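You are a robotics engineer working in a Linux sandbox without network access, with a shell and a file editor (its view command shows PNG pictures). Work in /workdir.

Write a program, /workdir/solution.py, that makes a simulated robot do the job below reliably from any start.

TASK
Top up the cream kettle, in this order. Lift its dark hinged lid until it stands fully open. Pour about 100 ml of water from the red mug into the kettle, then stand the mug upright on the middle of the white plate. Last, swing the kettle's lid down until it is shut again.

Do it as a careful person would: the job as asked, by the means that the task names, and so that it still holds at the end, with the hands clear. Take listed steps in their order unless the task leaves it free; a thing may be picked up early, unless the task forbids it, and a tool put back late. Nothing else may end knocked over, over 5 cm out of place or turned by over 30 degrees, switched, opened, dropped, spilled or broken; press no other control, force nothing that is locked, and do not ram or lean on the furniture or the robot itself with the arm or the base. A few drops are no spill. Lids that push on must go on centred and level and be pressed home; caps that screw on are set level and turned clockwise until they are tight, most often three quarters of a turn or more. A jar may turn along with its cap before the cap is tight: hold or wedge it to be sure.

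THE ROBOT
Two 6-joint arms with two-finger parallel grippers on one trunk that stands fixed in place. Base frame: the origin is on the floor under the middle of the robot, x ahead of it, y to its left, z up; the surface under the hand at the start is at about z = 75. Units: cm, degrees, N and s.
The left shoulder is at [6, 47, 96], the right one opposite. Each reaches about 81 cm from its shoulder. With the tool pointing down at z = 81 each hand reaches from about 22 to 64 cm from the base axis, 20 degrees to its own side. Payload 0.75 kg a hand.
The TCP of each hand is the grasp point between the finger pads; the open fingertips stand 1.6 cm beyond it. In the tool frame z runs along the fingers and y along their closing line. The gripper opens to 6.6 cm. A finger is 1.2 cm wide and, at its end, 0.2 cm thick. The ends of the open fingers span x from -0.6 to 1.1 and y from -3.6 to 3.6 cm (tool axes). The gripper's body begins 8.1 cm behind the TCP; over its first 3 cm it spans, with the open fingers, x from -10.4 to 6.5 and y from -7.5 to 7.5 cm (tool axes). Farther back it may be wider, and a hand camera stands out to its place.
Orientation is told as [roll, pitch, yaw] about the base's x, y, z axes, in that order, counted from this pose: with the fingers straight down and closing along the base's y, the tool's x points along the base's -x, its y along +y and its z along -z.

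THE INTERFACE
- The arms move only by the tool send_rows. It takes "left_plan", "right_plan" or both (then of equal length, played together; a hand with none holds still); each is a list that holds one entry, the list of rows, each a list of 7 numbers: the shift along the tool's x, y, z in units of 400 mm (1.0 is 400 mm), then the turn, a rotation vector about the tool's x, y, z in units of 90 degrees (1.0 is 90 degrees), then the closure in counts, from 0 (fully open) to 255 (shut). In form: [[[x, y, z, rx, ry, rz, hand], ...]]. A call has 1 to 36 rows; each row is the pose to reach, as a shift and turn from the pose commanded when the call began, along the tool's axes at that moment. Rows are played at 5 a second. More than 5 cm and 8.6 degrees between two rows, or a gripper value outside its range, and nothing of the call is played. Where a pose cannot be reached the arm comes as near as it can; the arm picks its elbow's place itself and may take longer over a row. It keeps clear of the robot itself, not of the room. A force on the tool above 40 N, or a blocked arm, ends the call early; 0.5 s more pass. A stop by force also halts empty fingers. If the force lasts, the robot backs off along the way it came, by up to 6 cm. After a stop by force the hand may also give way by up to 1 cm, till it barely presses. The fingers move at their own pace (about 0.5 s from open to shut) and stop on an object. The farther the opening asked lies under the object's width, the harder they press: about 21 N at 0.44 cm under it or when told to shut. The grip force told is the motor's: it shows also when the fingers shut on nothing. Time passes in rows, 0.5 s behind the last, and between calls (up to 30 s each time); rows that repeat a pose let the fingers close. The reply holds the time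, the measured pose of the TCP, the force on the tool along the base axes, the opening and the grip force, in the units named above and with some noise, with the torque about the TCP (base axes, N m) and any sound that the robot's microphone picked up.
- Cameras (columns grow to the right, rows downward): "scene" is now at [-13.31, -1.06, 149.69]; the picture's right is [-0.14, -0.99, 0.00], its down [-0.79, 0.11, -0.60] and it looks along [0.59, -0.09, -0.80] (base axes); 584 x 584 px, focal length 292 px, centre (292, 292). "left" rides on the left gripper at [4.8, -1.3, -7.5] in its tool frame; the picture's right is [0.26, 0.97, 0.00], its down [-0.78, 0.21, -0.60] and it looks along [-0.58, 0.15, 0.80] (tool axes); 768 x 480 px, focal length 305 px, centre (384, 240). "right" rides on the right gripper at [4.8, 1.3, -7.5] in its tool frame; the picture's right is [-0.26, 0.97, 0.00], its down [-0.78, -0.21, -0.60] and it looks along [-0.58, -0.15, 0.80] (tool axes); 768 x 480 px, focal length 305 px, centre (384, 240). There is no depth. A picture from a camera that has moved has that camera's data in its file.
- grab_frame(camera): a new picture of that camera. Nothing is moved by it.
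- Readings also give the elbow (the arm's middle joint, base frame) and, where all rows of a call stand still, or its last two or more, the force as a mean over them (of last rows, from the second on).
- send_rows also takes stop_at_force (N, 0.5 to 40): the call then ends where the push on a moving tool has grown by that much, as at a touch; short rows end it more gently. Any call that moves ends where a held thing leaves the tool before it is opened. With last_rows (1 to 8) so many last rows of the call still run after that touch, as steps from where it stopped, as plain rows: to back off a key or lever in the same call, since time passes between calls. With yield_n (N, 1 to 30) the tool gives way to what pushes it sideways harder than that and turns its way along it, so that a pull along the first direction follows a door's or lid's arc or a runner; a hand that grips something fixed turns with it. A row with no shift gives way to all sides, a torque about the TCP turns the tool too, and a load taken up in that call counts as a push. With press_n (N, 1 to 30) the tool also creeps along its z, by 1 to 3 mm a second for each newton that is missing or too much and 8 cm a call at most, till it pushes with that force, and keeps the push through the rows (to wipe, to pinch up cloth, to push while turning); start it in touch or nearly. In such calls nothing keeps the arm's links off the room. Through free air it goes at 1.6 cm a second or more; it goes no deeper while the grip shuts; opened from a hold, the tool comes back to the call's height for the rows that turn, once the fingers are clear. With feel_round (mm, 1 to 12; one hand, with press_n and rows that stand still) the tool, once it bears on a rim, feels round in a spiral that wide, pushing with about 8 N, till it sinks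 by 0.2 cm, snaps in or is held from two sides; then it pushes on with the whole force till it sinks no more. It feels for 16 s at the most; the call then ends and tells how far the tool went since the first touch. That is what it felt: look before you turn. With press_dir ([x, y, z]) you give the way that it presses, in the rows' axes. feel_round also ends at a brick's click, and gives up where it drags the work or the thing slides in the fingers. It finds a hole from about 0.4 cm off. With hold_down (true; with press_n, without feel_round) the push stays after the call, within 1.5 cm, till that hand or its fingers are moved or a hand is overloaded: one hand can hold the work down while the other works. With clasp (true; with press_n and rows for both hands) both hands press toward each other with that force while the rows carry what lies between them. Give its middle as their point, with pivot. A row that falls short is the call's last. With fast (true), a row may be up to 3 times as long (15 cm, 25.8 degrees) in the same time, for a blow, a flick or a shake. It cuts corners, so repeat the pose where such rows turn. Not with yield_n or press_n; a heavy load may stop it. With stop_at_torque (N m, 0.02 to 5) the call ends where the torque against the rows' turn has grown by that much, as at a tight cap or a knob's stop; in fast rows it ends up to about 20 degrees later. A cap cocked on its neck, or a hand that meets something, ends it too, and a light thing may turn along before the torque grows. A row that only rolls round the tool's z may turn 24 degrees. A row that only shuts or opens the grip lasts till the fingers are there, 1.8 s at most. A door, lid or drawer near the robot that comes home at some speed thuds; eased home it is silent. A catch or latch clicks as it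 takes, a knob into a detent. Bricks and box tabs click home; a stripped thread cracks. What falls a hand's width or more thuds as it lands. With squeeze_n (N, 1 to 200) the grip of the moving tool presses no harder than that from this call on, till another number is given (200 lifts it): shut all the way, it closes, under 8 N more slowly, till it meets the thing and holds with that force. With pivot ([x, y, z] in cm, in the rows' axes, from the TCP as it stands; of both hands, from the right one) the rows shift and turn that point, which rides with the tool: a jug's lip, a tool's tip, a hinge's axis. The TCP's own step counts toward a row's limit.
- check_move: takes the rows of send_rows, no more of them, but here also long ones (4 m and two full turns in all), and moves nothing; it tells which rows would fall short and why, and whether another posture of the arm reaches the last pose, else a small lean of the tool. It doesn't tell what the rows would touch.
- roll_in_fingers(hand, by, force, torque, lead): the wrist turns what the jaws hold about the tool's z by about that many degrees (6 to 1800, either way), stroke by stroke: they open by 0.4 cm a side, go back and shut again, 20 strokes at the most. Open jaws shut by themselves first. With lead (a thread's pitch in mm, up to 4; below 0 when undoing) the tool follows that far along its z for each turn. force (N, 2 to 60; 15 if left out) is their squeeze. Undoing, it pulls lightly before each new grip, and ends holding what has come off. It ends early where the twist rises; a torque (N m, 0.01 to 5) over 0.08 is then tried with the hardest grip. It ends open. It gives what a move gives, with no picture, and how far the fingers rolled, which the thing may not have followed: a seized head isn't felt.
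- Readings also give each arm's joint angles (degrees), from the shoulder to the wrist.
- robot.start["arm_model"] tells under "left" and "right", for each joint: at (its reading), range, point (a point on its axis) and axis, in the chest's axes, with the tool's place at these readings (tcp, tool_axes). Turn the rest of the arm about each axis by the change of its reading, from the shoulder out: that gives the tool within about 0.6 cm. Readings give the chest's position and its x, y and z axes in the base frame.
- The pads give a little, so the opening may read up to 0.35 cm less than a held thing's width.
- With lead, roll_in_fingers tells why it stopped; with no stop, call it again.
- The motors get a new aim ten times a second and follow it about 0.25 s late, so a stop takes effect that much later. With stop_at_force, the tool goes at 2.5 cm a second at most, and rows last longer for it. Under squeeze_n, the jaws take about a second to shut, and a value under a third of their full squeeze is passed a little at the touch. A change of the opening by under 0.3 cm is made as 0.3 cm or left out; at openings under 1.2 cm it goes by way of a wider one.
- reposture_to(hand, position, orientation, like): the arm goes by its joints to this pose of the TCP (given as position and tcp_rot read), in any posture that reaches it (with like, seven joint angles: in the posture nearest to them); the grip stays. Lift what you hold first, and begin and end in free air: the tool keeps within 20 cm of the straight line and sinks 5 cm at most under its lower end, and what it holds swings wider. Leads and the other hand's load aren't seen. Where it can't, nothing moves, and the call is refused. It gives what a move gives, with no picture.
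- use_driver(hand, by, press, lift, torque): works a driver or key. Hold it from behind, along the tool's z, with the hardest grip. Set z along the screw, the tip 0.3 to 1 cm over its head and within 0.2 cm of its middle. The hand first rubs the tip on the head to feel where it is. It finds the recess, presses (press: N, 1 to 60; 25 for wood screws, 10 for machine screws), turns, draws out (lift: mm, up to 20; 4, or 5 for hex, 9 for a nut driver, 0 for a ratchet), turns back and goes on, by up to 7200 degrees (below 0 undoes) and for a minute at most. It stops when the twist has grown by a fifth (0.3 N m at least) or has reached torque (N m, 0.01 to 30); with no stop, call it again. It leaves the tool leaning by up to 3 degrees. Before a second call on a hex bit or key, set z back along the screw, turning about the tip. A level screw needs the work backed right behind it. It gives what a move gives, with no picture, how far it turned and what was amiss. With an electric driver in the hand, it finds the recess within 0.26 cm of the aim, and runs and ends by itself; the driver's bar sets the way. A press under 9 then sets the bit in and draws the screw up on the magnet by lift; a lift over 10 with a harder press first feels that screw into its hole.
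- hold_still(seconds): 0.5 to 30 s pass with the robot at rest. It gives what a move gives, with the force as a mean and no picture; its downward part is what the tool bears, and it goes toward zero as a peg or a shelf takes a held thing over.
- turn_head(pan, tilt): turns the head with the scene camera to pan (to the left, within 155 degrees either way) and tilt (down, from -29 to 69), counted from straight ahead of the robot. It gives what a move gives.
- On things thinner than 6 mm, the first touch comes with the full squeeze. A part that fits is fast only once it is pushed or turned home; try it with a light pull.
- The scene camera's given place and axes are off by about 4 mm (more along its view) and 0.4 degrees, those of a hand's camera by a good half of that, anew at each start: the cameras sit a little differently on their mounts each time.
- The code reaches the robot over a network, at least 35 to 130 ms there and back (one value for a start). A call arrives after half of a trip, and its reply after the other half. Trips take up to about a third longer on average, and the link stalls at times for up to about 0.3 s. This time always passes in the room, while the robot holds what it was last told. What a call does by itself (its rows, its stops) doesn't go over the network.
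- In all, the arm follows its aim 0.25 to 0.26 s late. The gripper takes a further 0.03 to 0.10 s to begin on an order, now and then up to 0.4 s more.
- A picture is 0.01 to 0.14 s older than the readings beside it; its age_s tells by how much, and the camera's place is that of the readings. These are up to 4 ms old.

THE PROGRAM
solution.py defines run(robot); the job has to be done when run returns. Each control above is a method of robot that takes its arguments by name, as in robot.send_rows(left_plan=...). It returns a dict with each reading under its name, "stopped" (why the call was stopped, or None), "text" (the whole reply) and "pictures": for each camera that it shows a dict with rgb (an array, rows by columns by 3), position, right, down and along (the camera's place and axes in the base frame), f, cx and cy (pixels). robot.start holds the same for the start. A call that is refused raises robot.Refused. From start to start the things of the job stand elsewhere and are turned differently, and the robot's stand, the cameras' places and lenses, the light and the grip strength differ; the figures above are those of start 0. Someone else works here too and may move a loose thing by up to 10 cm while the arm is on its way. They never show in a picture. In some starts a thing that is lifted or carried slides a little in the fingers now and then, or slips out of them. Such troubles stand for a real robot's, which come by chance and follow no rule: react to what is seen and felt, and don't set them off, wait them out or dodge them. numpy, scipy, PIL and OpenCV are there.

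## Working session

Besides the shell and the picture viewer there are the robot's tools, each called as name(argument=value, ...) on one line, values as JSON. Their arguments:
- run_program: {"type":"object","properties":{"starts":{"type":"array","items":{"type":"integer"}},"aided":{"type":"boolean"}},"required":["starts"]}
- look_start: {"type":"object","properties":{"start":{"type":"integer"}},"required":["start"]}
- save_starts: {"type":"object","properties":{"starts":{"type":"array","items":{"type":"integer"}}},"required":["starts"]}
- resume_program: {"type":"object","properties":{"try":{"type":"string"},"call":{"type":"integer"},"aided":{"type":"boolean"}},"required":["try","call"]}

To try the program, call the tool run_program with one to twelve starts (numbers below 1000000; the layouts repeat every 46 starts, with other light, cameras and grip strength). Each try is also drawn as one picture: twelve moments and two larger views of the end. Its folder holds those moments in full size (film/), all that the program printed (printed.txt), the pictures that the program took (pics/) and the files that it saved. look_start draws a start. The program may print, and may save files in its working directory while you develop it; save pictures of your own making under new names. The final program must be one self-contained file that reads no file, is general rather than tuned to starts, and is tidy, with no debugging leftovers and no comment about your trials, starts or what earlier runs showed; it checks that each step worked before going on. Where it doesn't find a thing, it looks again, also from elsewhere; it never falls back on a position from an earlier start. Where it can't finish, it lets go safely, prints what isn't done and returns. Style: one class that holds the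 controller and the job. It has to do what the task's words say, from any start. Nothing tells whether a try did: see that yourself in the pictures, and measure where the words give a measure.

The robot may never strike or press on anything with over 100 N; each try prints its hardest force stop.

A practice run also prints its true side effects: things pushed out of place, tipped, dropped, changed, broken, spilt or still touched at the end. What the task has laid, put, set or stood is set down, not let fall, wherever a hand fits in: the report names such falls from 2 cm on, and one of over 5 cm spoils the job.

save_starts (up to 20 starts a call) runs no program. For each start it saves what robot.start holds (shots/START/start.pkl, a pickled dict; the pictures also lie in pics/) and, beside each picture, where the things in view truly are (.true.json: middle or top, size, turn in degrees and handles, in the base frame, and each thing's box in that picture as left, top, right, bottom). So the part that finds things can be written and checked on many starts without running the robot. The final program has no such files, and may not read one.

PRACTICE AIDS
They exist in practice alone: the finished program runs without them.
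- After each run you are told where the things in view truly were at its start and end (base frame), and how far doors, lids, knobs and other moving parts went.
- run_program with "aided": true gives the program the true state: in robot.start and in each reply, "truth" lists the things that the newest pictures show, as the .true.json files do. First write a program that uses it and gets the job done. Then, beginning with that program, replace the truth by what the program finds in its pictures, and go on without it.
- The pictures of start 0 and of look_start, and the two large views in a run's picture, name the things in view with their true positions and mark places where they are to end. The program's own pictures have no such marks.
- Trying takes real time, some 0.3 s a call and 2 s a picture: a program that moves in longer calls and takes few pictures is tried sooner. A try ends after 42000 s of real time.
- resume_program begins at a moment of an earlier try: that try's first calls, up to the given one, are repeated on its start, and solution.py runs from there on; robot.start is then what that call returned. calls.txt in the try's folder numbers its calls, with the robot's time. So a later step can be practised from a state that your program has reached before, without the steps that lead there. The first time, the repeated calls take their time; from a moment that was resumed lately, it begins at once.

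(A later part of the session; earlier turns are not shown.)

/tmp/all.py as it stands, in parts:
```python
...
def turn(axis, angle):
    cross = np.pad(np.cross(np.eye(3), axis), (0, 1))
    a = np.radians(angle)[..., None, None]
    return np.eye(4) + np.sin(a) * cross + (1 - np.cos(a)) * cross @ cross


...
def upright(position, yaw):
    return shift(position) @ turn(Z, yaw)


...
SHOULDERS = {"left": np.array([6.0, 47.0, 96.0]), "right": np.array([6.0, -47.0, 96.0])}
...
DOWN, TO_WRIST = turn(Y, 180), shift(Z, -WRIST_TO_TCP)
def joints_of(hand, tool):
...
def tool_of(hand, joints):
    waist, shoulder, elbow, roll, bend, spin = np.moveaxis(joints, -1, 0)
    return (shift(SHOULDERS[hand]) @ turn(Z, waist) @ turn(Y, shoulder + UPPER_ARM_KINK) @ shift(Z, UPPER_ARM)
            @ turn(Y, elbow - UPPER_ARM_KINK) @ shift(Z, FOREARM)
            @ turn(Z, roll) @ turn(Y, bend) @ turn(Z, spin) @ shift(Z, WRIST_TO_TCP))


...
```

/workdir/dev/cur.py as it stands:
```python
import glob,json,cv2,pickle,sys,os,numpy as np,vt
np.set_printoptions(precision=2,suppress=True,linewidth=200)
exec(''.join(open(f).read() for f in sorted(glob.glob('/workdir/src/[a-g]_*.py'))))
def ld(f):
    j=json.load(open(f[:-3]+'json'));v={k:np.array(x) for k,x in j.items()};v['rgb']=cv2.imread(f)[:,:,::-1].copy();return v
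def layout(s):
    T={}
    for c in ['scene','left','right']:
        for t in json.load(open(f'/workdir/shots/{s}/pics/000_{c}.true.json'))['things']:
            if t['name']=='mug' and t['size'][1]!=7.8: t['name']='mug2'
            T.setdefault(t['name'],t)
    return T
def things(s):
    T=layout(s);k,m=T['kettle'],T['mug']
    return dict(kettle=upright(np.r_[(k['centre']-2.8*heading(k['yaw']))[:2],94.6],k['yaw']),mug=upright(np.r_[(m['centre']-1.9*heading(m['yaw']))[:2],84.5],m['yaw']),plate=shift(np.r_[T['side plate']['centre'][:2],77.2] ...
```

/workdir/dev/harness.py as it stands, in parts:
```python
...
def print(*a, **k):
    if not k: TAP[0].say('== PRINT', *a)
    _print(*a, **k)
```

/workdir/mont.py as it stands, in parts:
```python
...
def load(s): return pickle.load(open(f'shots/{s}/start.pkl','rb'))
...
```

run_program(starts=[82,83,49,87,53,75], aided=true)

```text
start 82: the program ran to its end; ended at 701 s after 223 calls; force stops 0; side effects: none; picture: runs/065_start82/film.png
truly, at the start (base frame, cm): kettle lid middle [53.2, 20.1, 94.9], turned to -0.0 degrees (shut 0.0, open 82.0); mug middle [30.4, -4.2, 79.7], turned 131.0 degrees; kettle middle [50.5, 21.0, 84.8], turned 162.0 degrees; side plate middle [32.1, -27.6, 76.1], turned 94.0 degrees
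truly, at the end (base frame, cm): kettle lid middle [53.3, 20.0, 94.9], turned to -0.0 degrees (shut 0.0, open 82.0); mug middle [30.9, -26.5, 80.2], turned 148.0 degrees; kettle middle [50.7, 21.1, 84.8], turned 158.0 degrees; side plate middle [32.1, -27.6, 76.1], turned 94.0 degrees; lid middle [57.0, 42.0, 85.3], turned -80.0 degrees; teaspoon middle [35.0, 70.0, 75.7], turned -90.0 degrees; choc spread jar middle [57.0, 42.0, 80.5], turned -80.0 degrees
truly, parts that move: kettle lid turns from 0 (shut) to 82 (open) degrees: -0 at the start, -0 to 82 on the way, -0 at the end; kettle switch turns from 0 (shut) to 14 (open) degrees: -0 at the start, -0 to -0 on the way, 0 at the end; kitchen scale tare button slides from 0 (shut) to 2 (open) mm: -0 at the start, -0 to -0 on the way, -0 at the end; dial turns from 0 (shut) to 355 (open) degrees: 0 at the start, 0 to 0 on the way, 0 at the end
poured about 106 ml
done

start 83: the program ran to its end; ended at 721 s after 225 calls; force stops 0; side effects: none; picture: runs/065_start83/film.png
truly, at the start (base frame, cm): kettle lid middle [53.6, 25.4, 94.9], turned to -0.0 degrees (shut 0.0, open 82.0); mug middle [32.4, 5.4, 79.7], turned -88.0 degrees; kettle middle [51.1, 26.7, 84.8], turned 154.0 degrees; side plate middle [32.5, -19.6, 76.1], turned 96.0 degrees
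truly, at the end (base frame, cm): kettle lid middle [53.9, 25.6, 94.9], turned to -0.0 degrees (shut 0.0, open 82.0); mug middle [31.0, -20.6, 80.2], turned -149.0 degrees; kettle middle [51.5, 26.9, 84.8], turned 154.0 degrees; side plate middle [32.5, -19.6, 76.1], turned 96.0 degrees; lid middle [57.0, 52.0, 85.3], turned -80.0 degrees; choc spread jar middle [57.0, 52.0, 80.5], turned -80.0 degrees; teaspoon middle [35.0, 80.0, 75.7], turned -90.0 degrees
truly, parts that move: kettle lid turns from 0 (shut) to 82 (open) degrees: -0 at the start, -0 to 82 on the way, -0 at the end; kettle switch turns from 0 (shut) to 14 (open) degrees: -0 at the start, -0 to -0 on the way, 0 at the end; kitchen scale tare button slides from 0 (shut) to 2 (open) mm: -0 at the start, -0 to -0 on the way, -0 at the end
poured about 100 ml
done

start 49: the program ran to its end; ended at 747 s after 234 calls; force stops 0; side effects: none; picture: runs/065_start49/film.png
truly, at the start (base frame, cm): kettle lid middle [52.4, 11.2, 94.9], turned to -0.0 degrees (shut 0.0, open 82.0); mug middle [32.0, -16.0, 79.7], turned 93.0 degrees; kettle middle [50.1, 12.8, 84.8], turned 146.0 degrees; side plate middle [30.0, -34.0, 76.1], turned 94.0 degrees
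truly, at the end (base frame, cm): kettle lid middle [52.4, 11.4, 94.9], turned to -0.0 degrees (shut 0.0, open 82.0); mug middle [29.0, -32.8, 80.2], turned 116.0 degrees; kettle middle [50.1, 13.1, 84.8], turned 146.0 degrees; side plate middle [30.0, -34.0, 76.1], turned 94.0 degrees; teaspoon middle [35.0, 60.0, 75.7], turned -90.0 degrees; dial middle [55.0, 69.5, 79.8], turned to 0.0 degrees (shut 0.0, open 355.0); lid middle [57.0, 32.0, 85.3], turned -80.0 degrees
truly, parts that move: kettle lid turns from 0 (shut) to 82 (open) degrees: -0 at the start, -0 to 82 on the way, -0 at the end; dial turns from 0 (shut) to 355 (open) degrees: 0 at the start, 0 to 0 on the way, 0 at the end; kettle switch turns from 0 (shut) to 14 (open) degrees: -0 at the start, -0 to -0 on the way, 0 at the end; kitchen scale tare button slides from 0 (shut) to 2 (open) mm: -0 at the start, -0 to -0 on the way, -0 at the end
poured about 94 ml
done

start 87: the program ran to its end; ended at 614 s after 209 calls; force stops 0; side effects: none; picture: runs/065_start87/film.png
truly, at the start (base frame, cm): kettle lid middle [27.3, 40.2, 94.9], turned to -0.0 degrees (shut 0.0, open 82.0); mug middle [37.9, 2.9, 79.7], turned -85.0 degrees; kettle middle [29.0, 38.0, 84.8], turned -50.0 degrees; side plate middle [53.0, -10.1, 76.1], turned 46.0 degrees; kettle switch middle [23.1, 30.0, 77.2], turned to -0.0 degrees (shut 0.0, open 14.0); salt drum lid middle [39.6, 68.6, 92.8], turned -20.0 degrees; mug middle [44.3, 53.2, 79.8], turned 25.0 degrees
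truly, at the end (base frame, cm): kettle lid middle [27.3, 40.4, 94.9], turned to -0.0 degrees (shut 0.0, open 82.0); mug middle [53.4, -11.8, 80.2], turned -90.0 degrees; kettle middle [28.9, 38.1, 84.8], turned -53.0 degrees; side plate middle [53.0, -10.1, 76.1], turned 46.0 degrees; salt drum lid middle [39.6, 68.6, 92.8], turned -20.0 degrees; lid middle [25.2, 70.8, 85.3], turned -29.0 degrees; salt drum middle [39.6, 68.6, 84.0], turned -20.0 degrees; mug middle [44.3, 53.2, 79.8], turned 25.0 degrees; choc spread jar middle [25.2, 70.8, 80.5], turned -29.0 degrees; chocolate-smeared mug middle [59.2, 60.4, 79.8], turned 6.0 degrees
truly, parts that move: kettle lid turns from 0 (shut) to 82 (open) degrees: -0 at the start, -0 to 82 on the way, -0 at the end; kettle switch turns from 0 (shut) to 14 (open) degrees: -0 at the start, -0 to -0 on the way, 0 at the end; kitchen scale tare button slides from 0 (shut) to 2 (open) mm: -0 at the start, -0 to -0 on the way, -0 at the end
poured about 103 ml
done

start 53: the program ran to its end; ended at 652 s after 215 calls; force stops 0; side effects: none; picture: runs/065_start53/film.png
truly, at the start (base frame, cm): kettle lid middle [53.2, 18.7, 94.9], turned to -0.0 degrees (shut 0.0, open 82.0); mug middle [29.6, 3.1, 79.7], turned 143.0 degrees; kettle middle [52.4, 21.4, 84.8], turned 109.0 degrees; side plate middle [30.2, -28.1, 76.1], turned 83.0 degrees
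truly, at the end (base frame, cm): kettle lid middle [53.0, 18.0, 94.9], turned to -0.0 degrees (shut 0.0, open 82.0); mug middle [31.0, -26.4, 80.2], turned 77.0 degrees; kettle middle [51.8, 20.6, 84.8], turned 115.0 degrees; side plate middle [30.2, -28.1, 76.1], turned 83.0 degrees; lid middle [57.0, 42.0, 85.3], turned -80.0 degrees; teaspoon middle [35.0, 70.0, 75.7], turned -90.0 degrees; choc spread jar middle [57.0, 42.0, 80.5], turned -80.0 degrees
truly, parts that move: kettle lid turns from 0 (shut) to 82 (open) degrees: -0 at the start, -0 to 82 on the way, -0 at the end; kettle switch turns from 0 (shut) to 14 (open) degrees: -0 at the start, -0 to -0 on the way, 0 at the end; kitchen scale tare button slides from 0 (shut) to 2 (open) mm: -0 at the start, -0 to -0 on the way, -0 at the end; dial turns from 0 (shut) to 355 (open) degrees: 0 at the start, 0 to 0 on the way, 0 at the end
poured about 95 ml
done

start 75: the program ran to its end; ended at 662 s after 209 calls; force stops 0; side effects: none; picture: runs/065_start75/film.png
truly, at the start (base frame, cm): kettle lid middle [53.3, 18.0, 94.9], turned to -0.0 degrees (shut 0.0, open 82.0); mug middle [33.0, -4.0, 79.7], turned 4.0 degrees; kettle middle [50.7, 17.0, 84.8], turned -158.0 degrees; side plate middle [33.2, -24.2, 76.1], turned -72.0 degrees; kettle switch middle [44.9, 25.1, 77.2], turned to -0.0 degrees (shut 0.0, open 14.0)
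truly, at the end (base frame, cm): kettle lid middle [53.0, 18.2, 94.9], turned to -0.0 degrees (shut 0.0, open 82.0); mug middle [35.2, -23.7, 80.2], turned -1.0 degrees; kettle middle [50.4, 17.2, 84.8], turned -158.0 degrees; side plate middle [33.2, -24.2, 76.1], turned -72.0 degrees; lid middle [57.0, 42.0, 85.3], turned -80.0 degrees; teaspoon middle [35.0, 70.0, 75.7], turned -90.0 degrees; choc spread jar middle [57.0, 42.0, 80.5], turned -80.0 degrees
truly, parts that move: kettle lid turns from 0 (shut) to 82 (open) degrees: -0 at the start, -0 to 82 on the way, -0 at the end; kettle switch turns from 0 (shut) to 14 (open) degrees: -0 at the start, -0 to -0 on the way, 0 at the end; kitchen scale tare button slides from 0 (shut) to 2 (open) mm: -0 at the start, -0 to -0 on the way, -0 at the end; dial turns from 0 (shut) to 355 (open) degrees: 0 at the start, 0 to 0 on the way, 0 at the end
poured about 103 ml
done
```

```bash
cd /workdir/dev; cat > q88.py <<'E'
from cur import *
def meas(x,h):
    roll,pitch,yaw=x[h+'_tcp_rot'];return tool_of(h,joints_of(h,upright(x[h+'_position'],yaw)@turn(Y,pitch)@turn(X,roll)@DOWN)+x['job']['offsets'][h])
for f in sorted(sum((glob.glob(f'/workdir/runs/{p}*/log.pkl') for p in sys.argv[1:]),[])):
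    L=pickle.load(open(f,'rb'));o=[]
    for n,(t,x) in enumerate(L):
        if t.endswith('swing_by_knob>move') and L[n-1][0].endswith('grip') and x['job']['lid_angle']<10:
            h=[h for h in SHOULDERS if h+'_plan' in x['args']][0];o.append('%.2f lid %s'%((x['job']['aimed'][h]-meas(x,h))[2,3],[y['now'] for y in x['truth'] if y['name']=='kettle lid']))
    print(f.split('/')[-2],*o)
E
python3 q88.py 058 065; python3 q41.py 065 | cut -c1-170; for r in ../runs/065*; do echo $(grep -A1 "reach>locate" $r/dev.txt | grep -oE "[a-z_]*>reach|None|share.*" | sed 's/>reach//; s/share //' | tr '\n' ' '); done
```

```text
058_start102 -0.04 lid [-0.0]
058_start3 1.58 lid [0.1] 1.62 lid [0.1]
058_start36 1.32 lid [0.1] 1.56 lid [0.1]
058_start45 1.99 lid [0.1] 1.23 lid [0.1]
065_start49 -0.28 lid [20.0]
065_start53 0.05 lid [20.3]
065_start75 0.21 lid [20.8]
065_start82 -0.01 lid [20.7]
065_start83 0.18 lid [17.8]
065_start87 0.24 lid [15.6]
065_start49 r sw -4 sd -1 ln 70 before [ 0.2 -0.   0.4] after [0.2 0.  1.1] Kerr [-0.5  0.2 -0.1] -2 w 4.26 lid 13.6 2.9 lev 0
065_start53 l sw -4 sd -1 ln 60 before [ 0.2 -0.   0.1] after [ 0.4 -0.5  1.2] Kerr [-0.3 -0.1  0. ] -2 w 4.26 lid 13.0 2.8 lev 0
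065_start75 l sw 4 sd 1 ln 50 before [0.3 0.2 0.1] after [-0.1  0.1  0.9] Kerr [-0.8 -0.3  0.2] 2 w 4.75 lid 10.6 2.8 lev 0
065_start82 l sw 20 sd 1 ln 80 before [-0.  -0.3  0.7] after [-0.2 -0.5  1.2] Kerr [-0.8  0.7 -0.2] -2 w 4.59 lid 11.0 2.9 lev 0
065_start83 l sw 20 sd 1 ln 80 before [ 0.  -0.2  0.5] after [0.2 0.3 1.5] Kerr [0.2 0.2 0. ] -2 w 4.06 lid 14.8 2.9 lev 0
065_start87 l sw -4 sd -1 ln 25 before [ 0.1 -0.1 -0.9] after [ 0.3 -0.1 -0.2] Kerr [-0.2 -0.3  0.1] -3 w 4.29 lid 11.4 2.9 lev 0
unlatch 0.73 swing_by_knob 0.86 pick_up 0.85 pick_up 1.00 pick_up 1.01 shut_lid 0.77
unlatch 0.78 swing_by_knob 0.87 pick_up 1.01 pick_up 1.01 shut_lid 0.78
unlatch 0.77 swing_by_knob 0.75 pick_up 1.01 pick_up 1.01 shut_lid 0.75
unlatch 0.78 swing_by_knob 0.86 pick_up 1.02 pick_up 1.00 shut_lid 0.77
unlatch 0.70 swing_by_knob 0.82 pick_up 0.98 pick_up 1.00 shut_lid 0.77
unlatch 0.75 swing_by_knob 0.89 pick_up 1.03 pick_up 1.02 shut_lid 0.89
```

```bash
cd /workdir; wc -l src/*.py; grep -n "1\.2" src/f_lid.py
```

```text
  226 src/a_geom.py
  133 src/b_arm.py
  303 src/c_vision.py
  233 src/d_plan.py
  279 src/e_ctrl.py
   87 src/f_lid.py
  196 src/g_job.py
 1457 total
35:        if angle == LID_OPEN and spot(arc[4])[2] - spot(self.tool(hand))[2] > 1.2:
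```

```bash
cd /workdir; cat src/f_lid.py
```

```text
    # ------------------------------------------------------------ the lid

    def prepare(self, purpose, plans):
        """Looks at the kettle with the hand that has the best of some plans for it, then plans anew for what it saw."""
        hand, = best_plan([(plan[0], hand) for hand in SHOULDERS for plan in plans(hand, self.things["kettle"])], purpose)
        self.inspect(hand, "kettle")
        return hand, *best_plan(plans(hand, self.things["kettle"]), purpose)

    def unlatch(self):
        """Spreads the lid off its catch, which may hold more than the kettle weighs, and levers if the fingers stall."""
        hand, (entered, pressed, spread, *levered) = self.prepare("free the lid", lambda hand, kettle: [plan_pry(hand, kettle)])
        if self.lid_angle == LID_OPEN:
            return
        self.reach(hand, "kettle", OUT_OF_SPOUT @ entered, entered, PRY_OPENING)
        kettle, freed = self.things["kettle"], 3.95
        raised = shift(Z, 1 - softness(hand, kettle)) @ kettle
        self.move(hand, [kettle @ pressed], 0.4, touching=True)
        self.grip(hand, 4.8, goal=raised @ spread)
        for pose in levered:
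            if self.width(hand) < freed:
                self.move(hand, [raised @ pose], 0.4, touching=True)
        if self.width(hand) < freed:
            raise RuntimeError("the lid's catch didn't give")
        self.lid_angle = LID_AJAR
        self.let_go()

    def swing_by_knob(self, hand, grip, angle):
        hold = knob_grip(self.lid_angle, *grip)
        self.reach(hand, "kettle", hold @ BACK, hold, KNOB_OPENING)
        self.pinch(hand, 1.85, 2.9)
        self.grip(hand, min(self.width(hand), 2.18) - 0.12)  # lightly, so that the knob can pivot
        beyond = angle + 3.5 * np.sign(angle - self.lid_angle)
        arc = self.things["kettle"] @ knob_grip(np.linspace(self.lid_angle, beyond, 20), *grip)
        self.move(hand, arc[1:5], 0.5, touching=True)
        if angle == LID_OPEN and spot(arc[4])[2] - spot(self.tool(hand))[2] > 1.2:
            self.move(hand, arc[3::-1], 0.5, touching=True)
            self.lid_angle = 0.0
            raise RuntimeError("the lid is still caught")
        self.move(hand, arc[5:], 0.5, touching=True)
        self.let_go()

    def swing_by_fork(self, hand, path, _):
        self.reach(hand, "kettle", path[0], path[6], FORK_OPENING)
        self.way_out = FORK_OPENING, BACK
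        for stage in path[7:].reshape(-1, 6, 4, 4):
            self.move(hand, self.things["kettle"] @ stage, 0.35, touching=True)
        self.way_out = None

    def swing_lid(self, angle):
        hand, way, swing = self.prepare("swing the lid", lambda hand, kettle: [
            (*plan_knob(hand, kettle), self.swing_by_knob), (*plan_fork(hand, kettle, angle < LID_OPEN), self.swing_by_fork)])
        if self.lid_angle == angle:
            return
        try:
            swing(hand, way, angle)
        finally:
            self.lid_angle = LID_OPEN  # keep clear of it till it has been seen
        self.inspect(hand, "kettle")
        if self.lid_angle != angle:
            raise RuntimeError("the lid didn't follow the hand")

    def open_lid(self):
        if min(plan_pry(hand, self.things["kettle"])[0] for hand in SHOULDERS) < TOO_COSTLY:
            self.unlatch()
        self.swing_lid(LID_OPEN)
        self.clicked = False

    def shut_lid(self):
        if self.lid_angle == LID_OPEN:
            self.swing_lid(LID_AJAR)
        elif self.clicked:
            return
        hand, touch = self.prepare("press the lid home", lambda hand, kettle: [plan_press(hand, kettle)])
        if self.lid_angle == LID_OPEN:
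            raise RuntimeError("the lid is still up")
        self.reach(hand, "kettle", shift(Z, 5) @ touch, shift(Z, 1) @ touch, 0)
        on_lid = self.things["kettle"] @ touch
        for depth in np.arange(1, 6) * softness(hand, on_lid):
            self.move(hand, [shift(Z, -depth) @ on_lid], 0.3, touching=True)
            if self.clicked:
                break
        self.move(hand, [shift(Z, 1) @ on_lid], 0.4, touching=True)
        self.let_go()
        if not self.clicked:
            raise RuntimeError("the lid didn't click home")
        self.park()
```

```bash
cd /workdir; sed -i 's/spot(self.tool(hand))\[2\] > 1.2:/spot(self.tool(hand))[2] > 0.85:/' src/f_lid.py; grep -n "0.85" src/f_lid.py; cat src/a_geom.py src/b_arm.py
```

```text
35:        if angle == LID_OPEN and spot(arc[4])[2] - spot(self.tool(hand))[2] > 0.85:
"""Top up the kettle: open its lid, pour 100 ml from the mug, stand the mug on the plate, shut the lid.

Lengths are in cm and angles in degrees. A pose is a 4 x 4 matrix, and most helpers also take arrays of them.
The frames of the kettle, the mug and the plate lie in the middle of the rim, x toward the handle and z up.
"""
import itertools

import cv2
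import numpy as np
from scipy import ndimage, optimize
from scipy.sparse.csgraph import dijkstra
from scipy.spatial import cKDTree
from scipy.spatial.transform import Rotation, Slerp

X, Y, Z = np.eye(3)
POUR_ML = 100.0
TABLE_Z = 75.0

KETTLE_HEIGHT, KETTLE_R, MOUTH_R, SPOUT_REACH = 19.6, 5.85, 5.45, 2.15
LID_R, LID_CUT_X, LID_OPEN, LID_AJAR = 5.93, -4.25, 82.0, 3.0
HINGE, KNOB, KNOB_R = np.array([5.8, 0, 0.3]), np.array([-1.6, 0, 2.6]), 1.25
MUG_HEIGHT, MUG_R, MUG_GLAZE_R, MUG_INNER_R, MUG_DEPTH = 9.5, 3.9, 3.78, 3.4, 8.9
ML_PER_CM = 35.2  # of water standing in the mug
BRIM = 0.25  # how high water stands over the lip before it runs
PLATE_HEIGHT, PLATE_R, PLATE_WELL = 2.2, 10.0, 0.8
DARK, PALE, RED, NOT_RED, WOOD = range(5)


# ---------------------------------------------------------------- geometry

def length(v):
    return np.linalg.norm(v, axis=-1)


def unit(v):
    return np.asarray(v, float) / length(v)[..., None]


def wrap(angle):
    return (angle + 180.0) % 360.0 - 180.0


def ramp(value, low, high):
    return np.clip((value - low) / (high - low), 0, 1)


def heading(angle):
    a = np.radians(angle)
    return np.stack([np.cos(a), np.sin(a), np.zeros_like(a)], -1)


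def bearing(v):
    return np.degrees(np.arctan2(v[..., 1], v[..., 0]))


def shift(direction, distance=1.0):
    vector = np.asarray(distance)[..., None] * direction
    pose = np.tile(np.eye(4), vector.shape[:-1] + (1, 1))
    pose[..., :3, 3] = vector
    return pose


def turn(axis, angle):
    cross = np.pad(np.cross(np.eye(3), axis), (0, 1))
    a = np.radians(angle)[..., None, None]
    return np.eye(4) + np.sin(a) * cross + (1 - np.cos(a)) * cross @ cross


def twist(vector):
    """The turn that a rotation vector stands for."""
    return turn(unit(vector + 1e-12), length(vector))


def twist_of(pose):
    return Rotation.from_matrix(pose[..., :3, :3]).as_rotvec(degrees=True)


def spot(pose):
    return pose[..., :3, 3]


def attitude(pose):
    return shift(-spot(pose)) @ pose


def yaw_of(pose):
    return bearing(pose[..., :3, 0])


def tilt_of(pose):
    return np.degrees(np.arccos(np.clip(pose[..., 2, 2], -1, 1)))


def upright(position, yaw):
    return shift(position) @ turn(Z, yaw)


def invert(pose):
    return np.linalg.inv(pose)


def place(pose, points):
    return points @ np.swapaxes(pose[..., :3, :3], -1, -2) + spot(pose)[..., None, :]


def paces(poses, step, swing):
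    """How far along a path each of its poses lies, in paces of step cm or swing degrees."""
    moves = invert(poses[:-1]) @ poses[1:]
    return np.r_[0, np.cumsum(np.maximum(length(spot(moves)) / step, length(twist_of(moves)) / swing) + 1e-6)]


def alike(pose, other, step, swing):
    return paces(np.array([pose, other]), step, swing)[-1] < 1


def resample(poses, marks, wanted):
    wanted = np.clip(wanted, marks[0], marks[-1])
    result = shift(np.column_stack([np.interp(wanted, marks, column) for column in spot(poses).T]))
    result[:, :3, :3] = Slerp(marks, Rotation.from_matrix(poses[:, :3, :3]))(wanted).as_matrix()
    return result


def subdivide(poses, step, swing):
    marks = paces(poses, step, swing)
    return resample(poses, marks, np.linspace(0, marks[-1], int(marks[-1]) + 2))


def eased(poses, pace):
    """A path cut into runs of at most 36 rows, each of which starts and ends gently."""
    marks = paces(poses, 1.9 * pace, 4.0 * pace)
    runs = int(np.ceil(marks[-1] / 34))
    ease = (1 - np.cos(np.linspace(0, np.pi, int(marks[-1] / runs) + 3)[1:])) / 2
    return [resample(poses, marks, (done + ease) / runs * marks[-1]) for done in range(runs)]


def combinations(*choices):
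    return np.array(list(itertools.product(*choices)), float).T


# ---------------------------------------------------------------- shapes, as clouds of surface points

def circle(radius, z=0.0, start=0.0, end=360.0, count=120):
    return radius * heading(np.linspace(start, end, count, endpoint=False)) + z * Z


def polyline(corners, gap):
    corners = np.asarray(corners, float)
    run = np.r_[0, np.cumsum(length(np.diff(corners, axis=0)))]
    at = np.linspace(0, run[-1], int(run[-1] / gap) + 2)
    return np.column_stack([np.interp(at, run, column) for column in corners.T])


def lathe(profile, gap):
    return np.vstack([circle(r, z, count=int(2 * np.pi * r / gap) + 1) for r, z in polyline(profile, gap)])


def tube(corners, radius, gap):
    """A round bar along a line of (x, z) corners."""
    line = polyline([(x, 0, z) for x, z in corners], gap)
    side = np.cross(unit(np.gradient(line, axis=0)), Y)
    return np.vstack([line + a * side + b * Y for a, b, _ in circle(radius, count=int(2 * np.pi * radius / gap) + 1)])


def box(xs, ys, zs, gap):
    axes = [np.linspace(a, b, int(np.ceil(abs(b - a) / gap)) + 1) for a, b in (xs, ys, zs)]
    points = np.stack(np.meshgrid(*axes), -1).reshape(-1, 3)
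    return points[((points == points.min(0)) | (points == points.max(0))).any(1)]


def painted(*parts):
    return np.vstack([p for p, _ in parts]), np.concatenate([np.full(len(p), colour) for p, colour in parts])


def lid_pose(angle):
    """The lid's pose in the kettle's frame."""
    return shift(HINGE) @ turn(Y, angle) @ shift(-HINGE)


def lid_shape(gap):
    dome = lathe([(0, 1.35), (2.5, 1.2), (4.5, 0.8), (LID_R, 0.35), (LID_R, 0.05), (0, 0.05)], gap)
    knob = lathe([(0, 0.45), (0.9, 0.45), (KNOB_R, 0), (0.4, -0.6), (0.4, -1.3)], gap)
    return np.vstack([dome[dome[:, 0] > LID_CUT_X], KNOB + knob])


def with_spout(points):
    """Draws points of the kettle's round wall out into its spout."""
    beak = np.exp(-(bearing(-points) / 20) ** 2) * ramp(points[:, 2], -5, 0)
    return points + SPOUT_REACH * beak[:, None] * heading(bearing(points))


def kettle_shape(gap, lid_angle=None):
    body = with_spout(lathe([(KETTLE_R, 0), (7.6, -18.0)], gap))
    handle = tube([(6, -1.8), (9.8, -1.4), (11.6, -2.4), (12.4, -4.5), (12.5, -12.5), (11.4, -14.6), (7.5, -15.8)], 1.15, gap)
    parts = [(body, PALE), (lathe([(7.75, -18.2), (7.75, -KETTLE_HEIGHT)], gap), DARK), (handle, DARK)]
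    if lid_angle is not None:
        mouth = np.vstack([body[body[:, 2] > -gap / 2] * share for share in np.arange(0.9, 0, -gap / 8)])
        parts += [(mouth, DARK), (place(lid_pose(lid_angle), lid_shape(gap)), DARK)]
    return painted(*parts)


def mug_shape(gap):
    handle = tube([(3.9, -1.9), (5.5, -1.4), (6.7, -2.3), (7.1, -4.0), (6.4, -5.9), (3.9, -7.8)], 0.5, gap)
    return painted((lathe([(MUG_R, -0.2), (MUG_R, -MUG_HEIGHT), (0, -MUG_HEIGHT)], gap), RED), (handle, RED),
                   (lathe([(MUG_GLAZE_R, 0), (0, 0)], gap), NOT_RED))


def plate_shape(gap):
    return painted((lathe([(PLATE_R, 0), (6, PLATE_WELL - PLATE_HEIGHT), (0, PLATE_WELL - PLATE_HEIGHT)], gap), PALE))


def finger_shape(side, opening, gap):
    """One finger in the tool's frame: a wedge that widens from its tip toward the rail."""
    slices = []
    for z in np.r_[np.arange(1.6, -4.2, -gap), np.arange(-4.2, -7.6, -gap)]:
        t = min(1.0, (1.6 - z) / 5.8)
        slices.append(box((-0.35 - 1.95 * t, 0.85 + 1.5 * t), (0, 0.2 + 2.2 * t), (z, z), gap))
    return (np.vstack(slices) + opening / 2 * Y) * [1, side, 1]


def hand_shape(gap, opening=None):
    """The rail, the motor, the wrist, the camera brackets and, given their opening, the fingers."""
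    parts = [box((-3.3, 2), (-7.5, 7.5), (-9.8, -7.5), gap), box((-3.5, 2.5), (-3, 3), (-23, -9.8), gap),
             box((-10.6, -3.5), (-2.6, 2.6), (-13.3, -9.3), gap), box((2, 6.5), (-2.8, 2.8), (-9.2, -7), gap)]
    return np.vstack(parts + [finger_shape(side, opening, gap / 2) for side in (-1, 1) if opening is not None])


# ---------------------------------------------------------------- the arms and the room round them

SHOULDERS = {"left": np.array([6.0, 47.0, 96.0]), "right": np.array([6.0, -47.0, 96.0])}
UPPER_ARM, FOREARM, WRIST_TO_TCP, UPPER_ARM_KINK = 30.585, 30.0, 19.98, 11.24
LOWEST = np.array([-175, -104, 2, -175, 6, -175])  # the wrist is kept bent one way, off its singular pose
HIGHEST = np.array([175, 70, 150, 175, 126, 175])
JOINT_PLAY = np.array([0.18, 1.1, 0.42, 0.35, 0.28, 0.25])  # how far friction holds each joint behind its command
JOINT_SAG = np.array([0, -1.25, -0.2, 0, 0, 0])  # and how far the outstretched arm's weight does
FULL_OPENING, EMPTY_OPENING = 6.6, 0.15
TRUNK_FRONT, TRUNK_TOP = 19.0, 84.0
DOWN, TO_WRIST = turn(Y, 180), shift(Z, -WRIST_TO_TCP)


def joints_of(hand, tool):
    wrist = spot(tool) - WRIST_TO_TCP * tool[..., :3, 2] - SHOULDERS[hand]
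    reach = length(wrist)

    def corner(near, far):
        return np.degrees(np.arccos(np.clip((near ** 2 + reach ** 2 - far ** 2) / (2 * near * reach), -1, 1)))

    slope = np.degrees(np.arccos(wrist[..., 2] / reach))
    upper, fore = slope - corner(UPPER_ARM, FOREARM) - UPPER_ARM_KINK, slope + corner(FOREARM, UPPER_ARM)
    rest = turn(Y, -fore) @ turn(Z, -bearing(wrist)) @ tool
    return np.stack([bearing(wrist), upper, fore - upper,
                     bearing(rest[..., :2, 2]), tilt_of(rest), bearing(rest[..., 2, :2] * [-1, 1])], -1)


def tool_of(hand, joints):
    waist, shoulder, elbow, roll, bend, spin = np.moveaxis(joints, -1, 0)
    return (shift(SHOULDERS[hand]) @ turn(Z, waist) @ turn(Y, shoulder + UPPER_ARM_KINK) @ shift(Z, UPPER_ARM)
            @ turn(Y, elbow - UPPER_ARM_KINK) @ shift(Z, FOREARM)
            @ turn(Z, roll) @ turn(Y, bend) @ turn(Z, spin) @ shift(Z, WRIST_TO_TCP))


def parking(hand):
    outward = 18 * np.sign(SHOULDERS[hand][1])
    return upright(SHOULDERS[hand] + 30 * heading(outward) + 19 * Z, outward) @ DOWN


def remoteness(hand, poses):
    """0 where an arm lifts a load with ease, 1 where its joints' friction may read as a push that stops it."""
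    return ramp(length(spot(poses) - SHOULDERS[hand]), 56, 66)


def softness(hand, pose):
    """1 where an arm reaches well out and so gives way to a push, and less the nearer it works to its shoulder."""
    return np.clip(length((spot(pose) - SHOULDERS[hand])[:2]) / 48, 0.5, 1) ** 2


def unease(margin):
    """The cost of a margin: none from 1 on, and growing without bound as it shrinks to nothing."""
    return np.where(margin > 0, (1 / np.clip(margin, 1e-3, 1) - 1) ** 2, np.inf)


def strain(hand, tools):
    """The cost of poses for being near full stretch, a joint's limit, or the hand meeting its own arm."""
    joints = joints_of(hand, tools)
    forearm = turn(Z, -joints[..., 5]) @ turn(Y, -joints[..., 4])
    bracket = place(np.swapaxes(forearm, -1, -2), np.array([[-10.6, -2.6, 6.7], [-10.6, 2.6, 6.7]]))
    margins = [ramp(joints[..., 2], 39, 58),
               ramp(length((spot(tools) - SHOULDERS[hand])[..., :2]), 13, 21),
               ramp(np.minimum(joints - LOWEST, HIGHEST - joints).min(-1), 0, 16),
               ramp(length(np.maximum(bracket, [-np.inf, -np.inf, 0])).min(-1), 4, 7)]
    return unease(np.array(margins)).sum(0)


def crowding(hand, tools, room, body, wanted):
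    """The cost of poses for bringing a cloud or the forearm nearer than wanted to the things, the table or the trunk."""
    points = place(tools, body)
    trunk = np.hypot(np.maximum(points[..., 0] - TRUNK_FRONT, 0), np.maximum(points[..., 2] - TRUNK_TOP, 0))
    gaps = np.min([room.query(points, distance_upper_bound=wanted)[0], points[..., 2] - TABLE_Z, trunk], 0)
    straight = tool_of(hand, joints_of(hand, tools) * [1, 1, 1, 0, 0, 0])
    forearm = place(straight, np.outer(WRIST_TO_TCP + np.arange(0, FOREARM, 3), -Z))
    arm_gaps = room.query(forearm, distance_upper_bound=wanted + 3)[0] - 3
    return unease(ramp(np.minimum(gaps.min(-1), arm_gaps.min(-1)), 0.8, wanted))


def waypoints(start, goal, rng, mug_in_tool):
    """The wrist's poses at two ends, then just behind and above each of them, then round the first and between both."""
    count, tools = 160, np.array([start, goal])
    ends = tools @ TO_WRIST
    like = attitude(resample(ends, [0, 1], rng.uniform(-0.5, 1.5, count)))
    like[::2] = DOWN if mug_in_tool is None else turn(Z, yaw_of(like[::2] @ mug_in_tool)) @ attitude(invert(mug_in_tool))
    spin = turn(Z, rng.uniform(-180, 180, count) * rng.choice([0, 0.3, 1], count))
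    places = spot(resample(ends, [0, 1], rng.uniform(0, 1, count))) + rng.normal([0, 0, 4], 6, (count, 3))
    sidesteps = shift(unit(rng.normal(Z, 1, (20, 3))), 5) @ ends[0]
    return np.concatenate([ends, ends @ shift(Z, -8), shift(Z, 8) @ ends, sidesteps, shift(places) @ spin @ like])


def route(hand, start, goal, room, body, rng, mug_in_tool, patience):
    """The legs of a clear path between two poses through random waypoints, if any; a held mug is kept from tipping.

    The path may cost at most patience more than a free, straight one. However crowded an end is, the hand may
    leave or enter it along the fingers or straight up and down; much patience lets it leave by the least crowded way.
    """
    nodes = waypoints(start, goal, rng, mug_in_tool)
    nodes = nodes[(np.arange(len(nodes)) < 6) | (strain(hand, nodes @ invert(TO_WRIST)) < 2)]
    joints = joints_of(hand, nodes @ invert(TO_WRIST))
    costs = length((joints[:, None] - joints) * [1, 1, 0.6, 0.3, 0.4, 0.2]) + 3

    def leg(a, b):
        return subdivide(nodes[[a, b]], 1.5, 4) @ invert(TO_WRIST)

    def hardship(a, b):
        tools = leg(a, b)
        if np.abs(np.diff(joints_of(hand, tools), axis=0)).max() > 30:
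            return np.inf
        each = crowding(hand, tools, room, body, 5.0)
        if (a, b) in ((0, 2), (0, 4), (3, 1), (5, 1)):
            each = np.minimum(each, 10)
        each += strain(hand, tools)
        if mug_in_tool is not None:
            tilts = tilt_of(tools @ mug_in_tool)
            each += np.where(tilts > 5 + tilt_of([start, goal] @ mug_in_tool).max(), np.inf, tilts / 30)
            each += 2 * remoteness(hand, tools @ mug_in_tool) ** 2
        gone, to_go = (length(spot(tools) - spot(end)) + length(twist_of(invert(end) @ tools)) / 4 for end in (start, goal))
        return 4 * np.where((gone < max(3, patience / 250)) | (to_go < 3), np.minimum(each, 10), each).sum()

    judged, limit = set(), costs[0, 1] + patience
    while True:
        total, before = dijkstra(costs, indices=0, return_predecessors=True)
        if total[1] > limit:
            return None
        legs = [(before[1], 1)]
        while legs[0][0]:
            legs.insert(0, (before[legs[0][0]], legs[0][0]))
        if judged.issuperset(legs):
            return [leg(a, b) for a, b in legs]
        for a, b in set(legs) - judged:
            costs[a, b] = costs[b, a] = costs[a, b] + hardship(a, b)
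            judged.update([(a, b), (b, a)])
```

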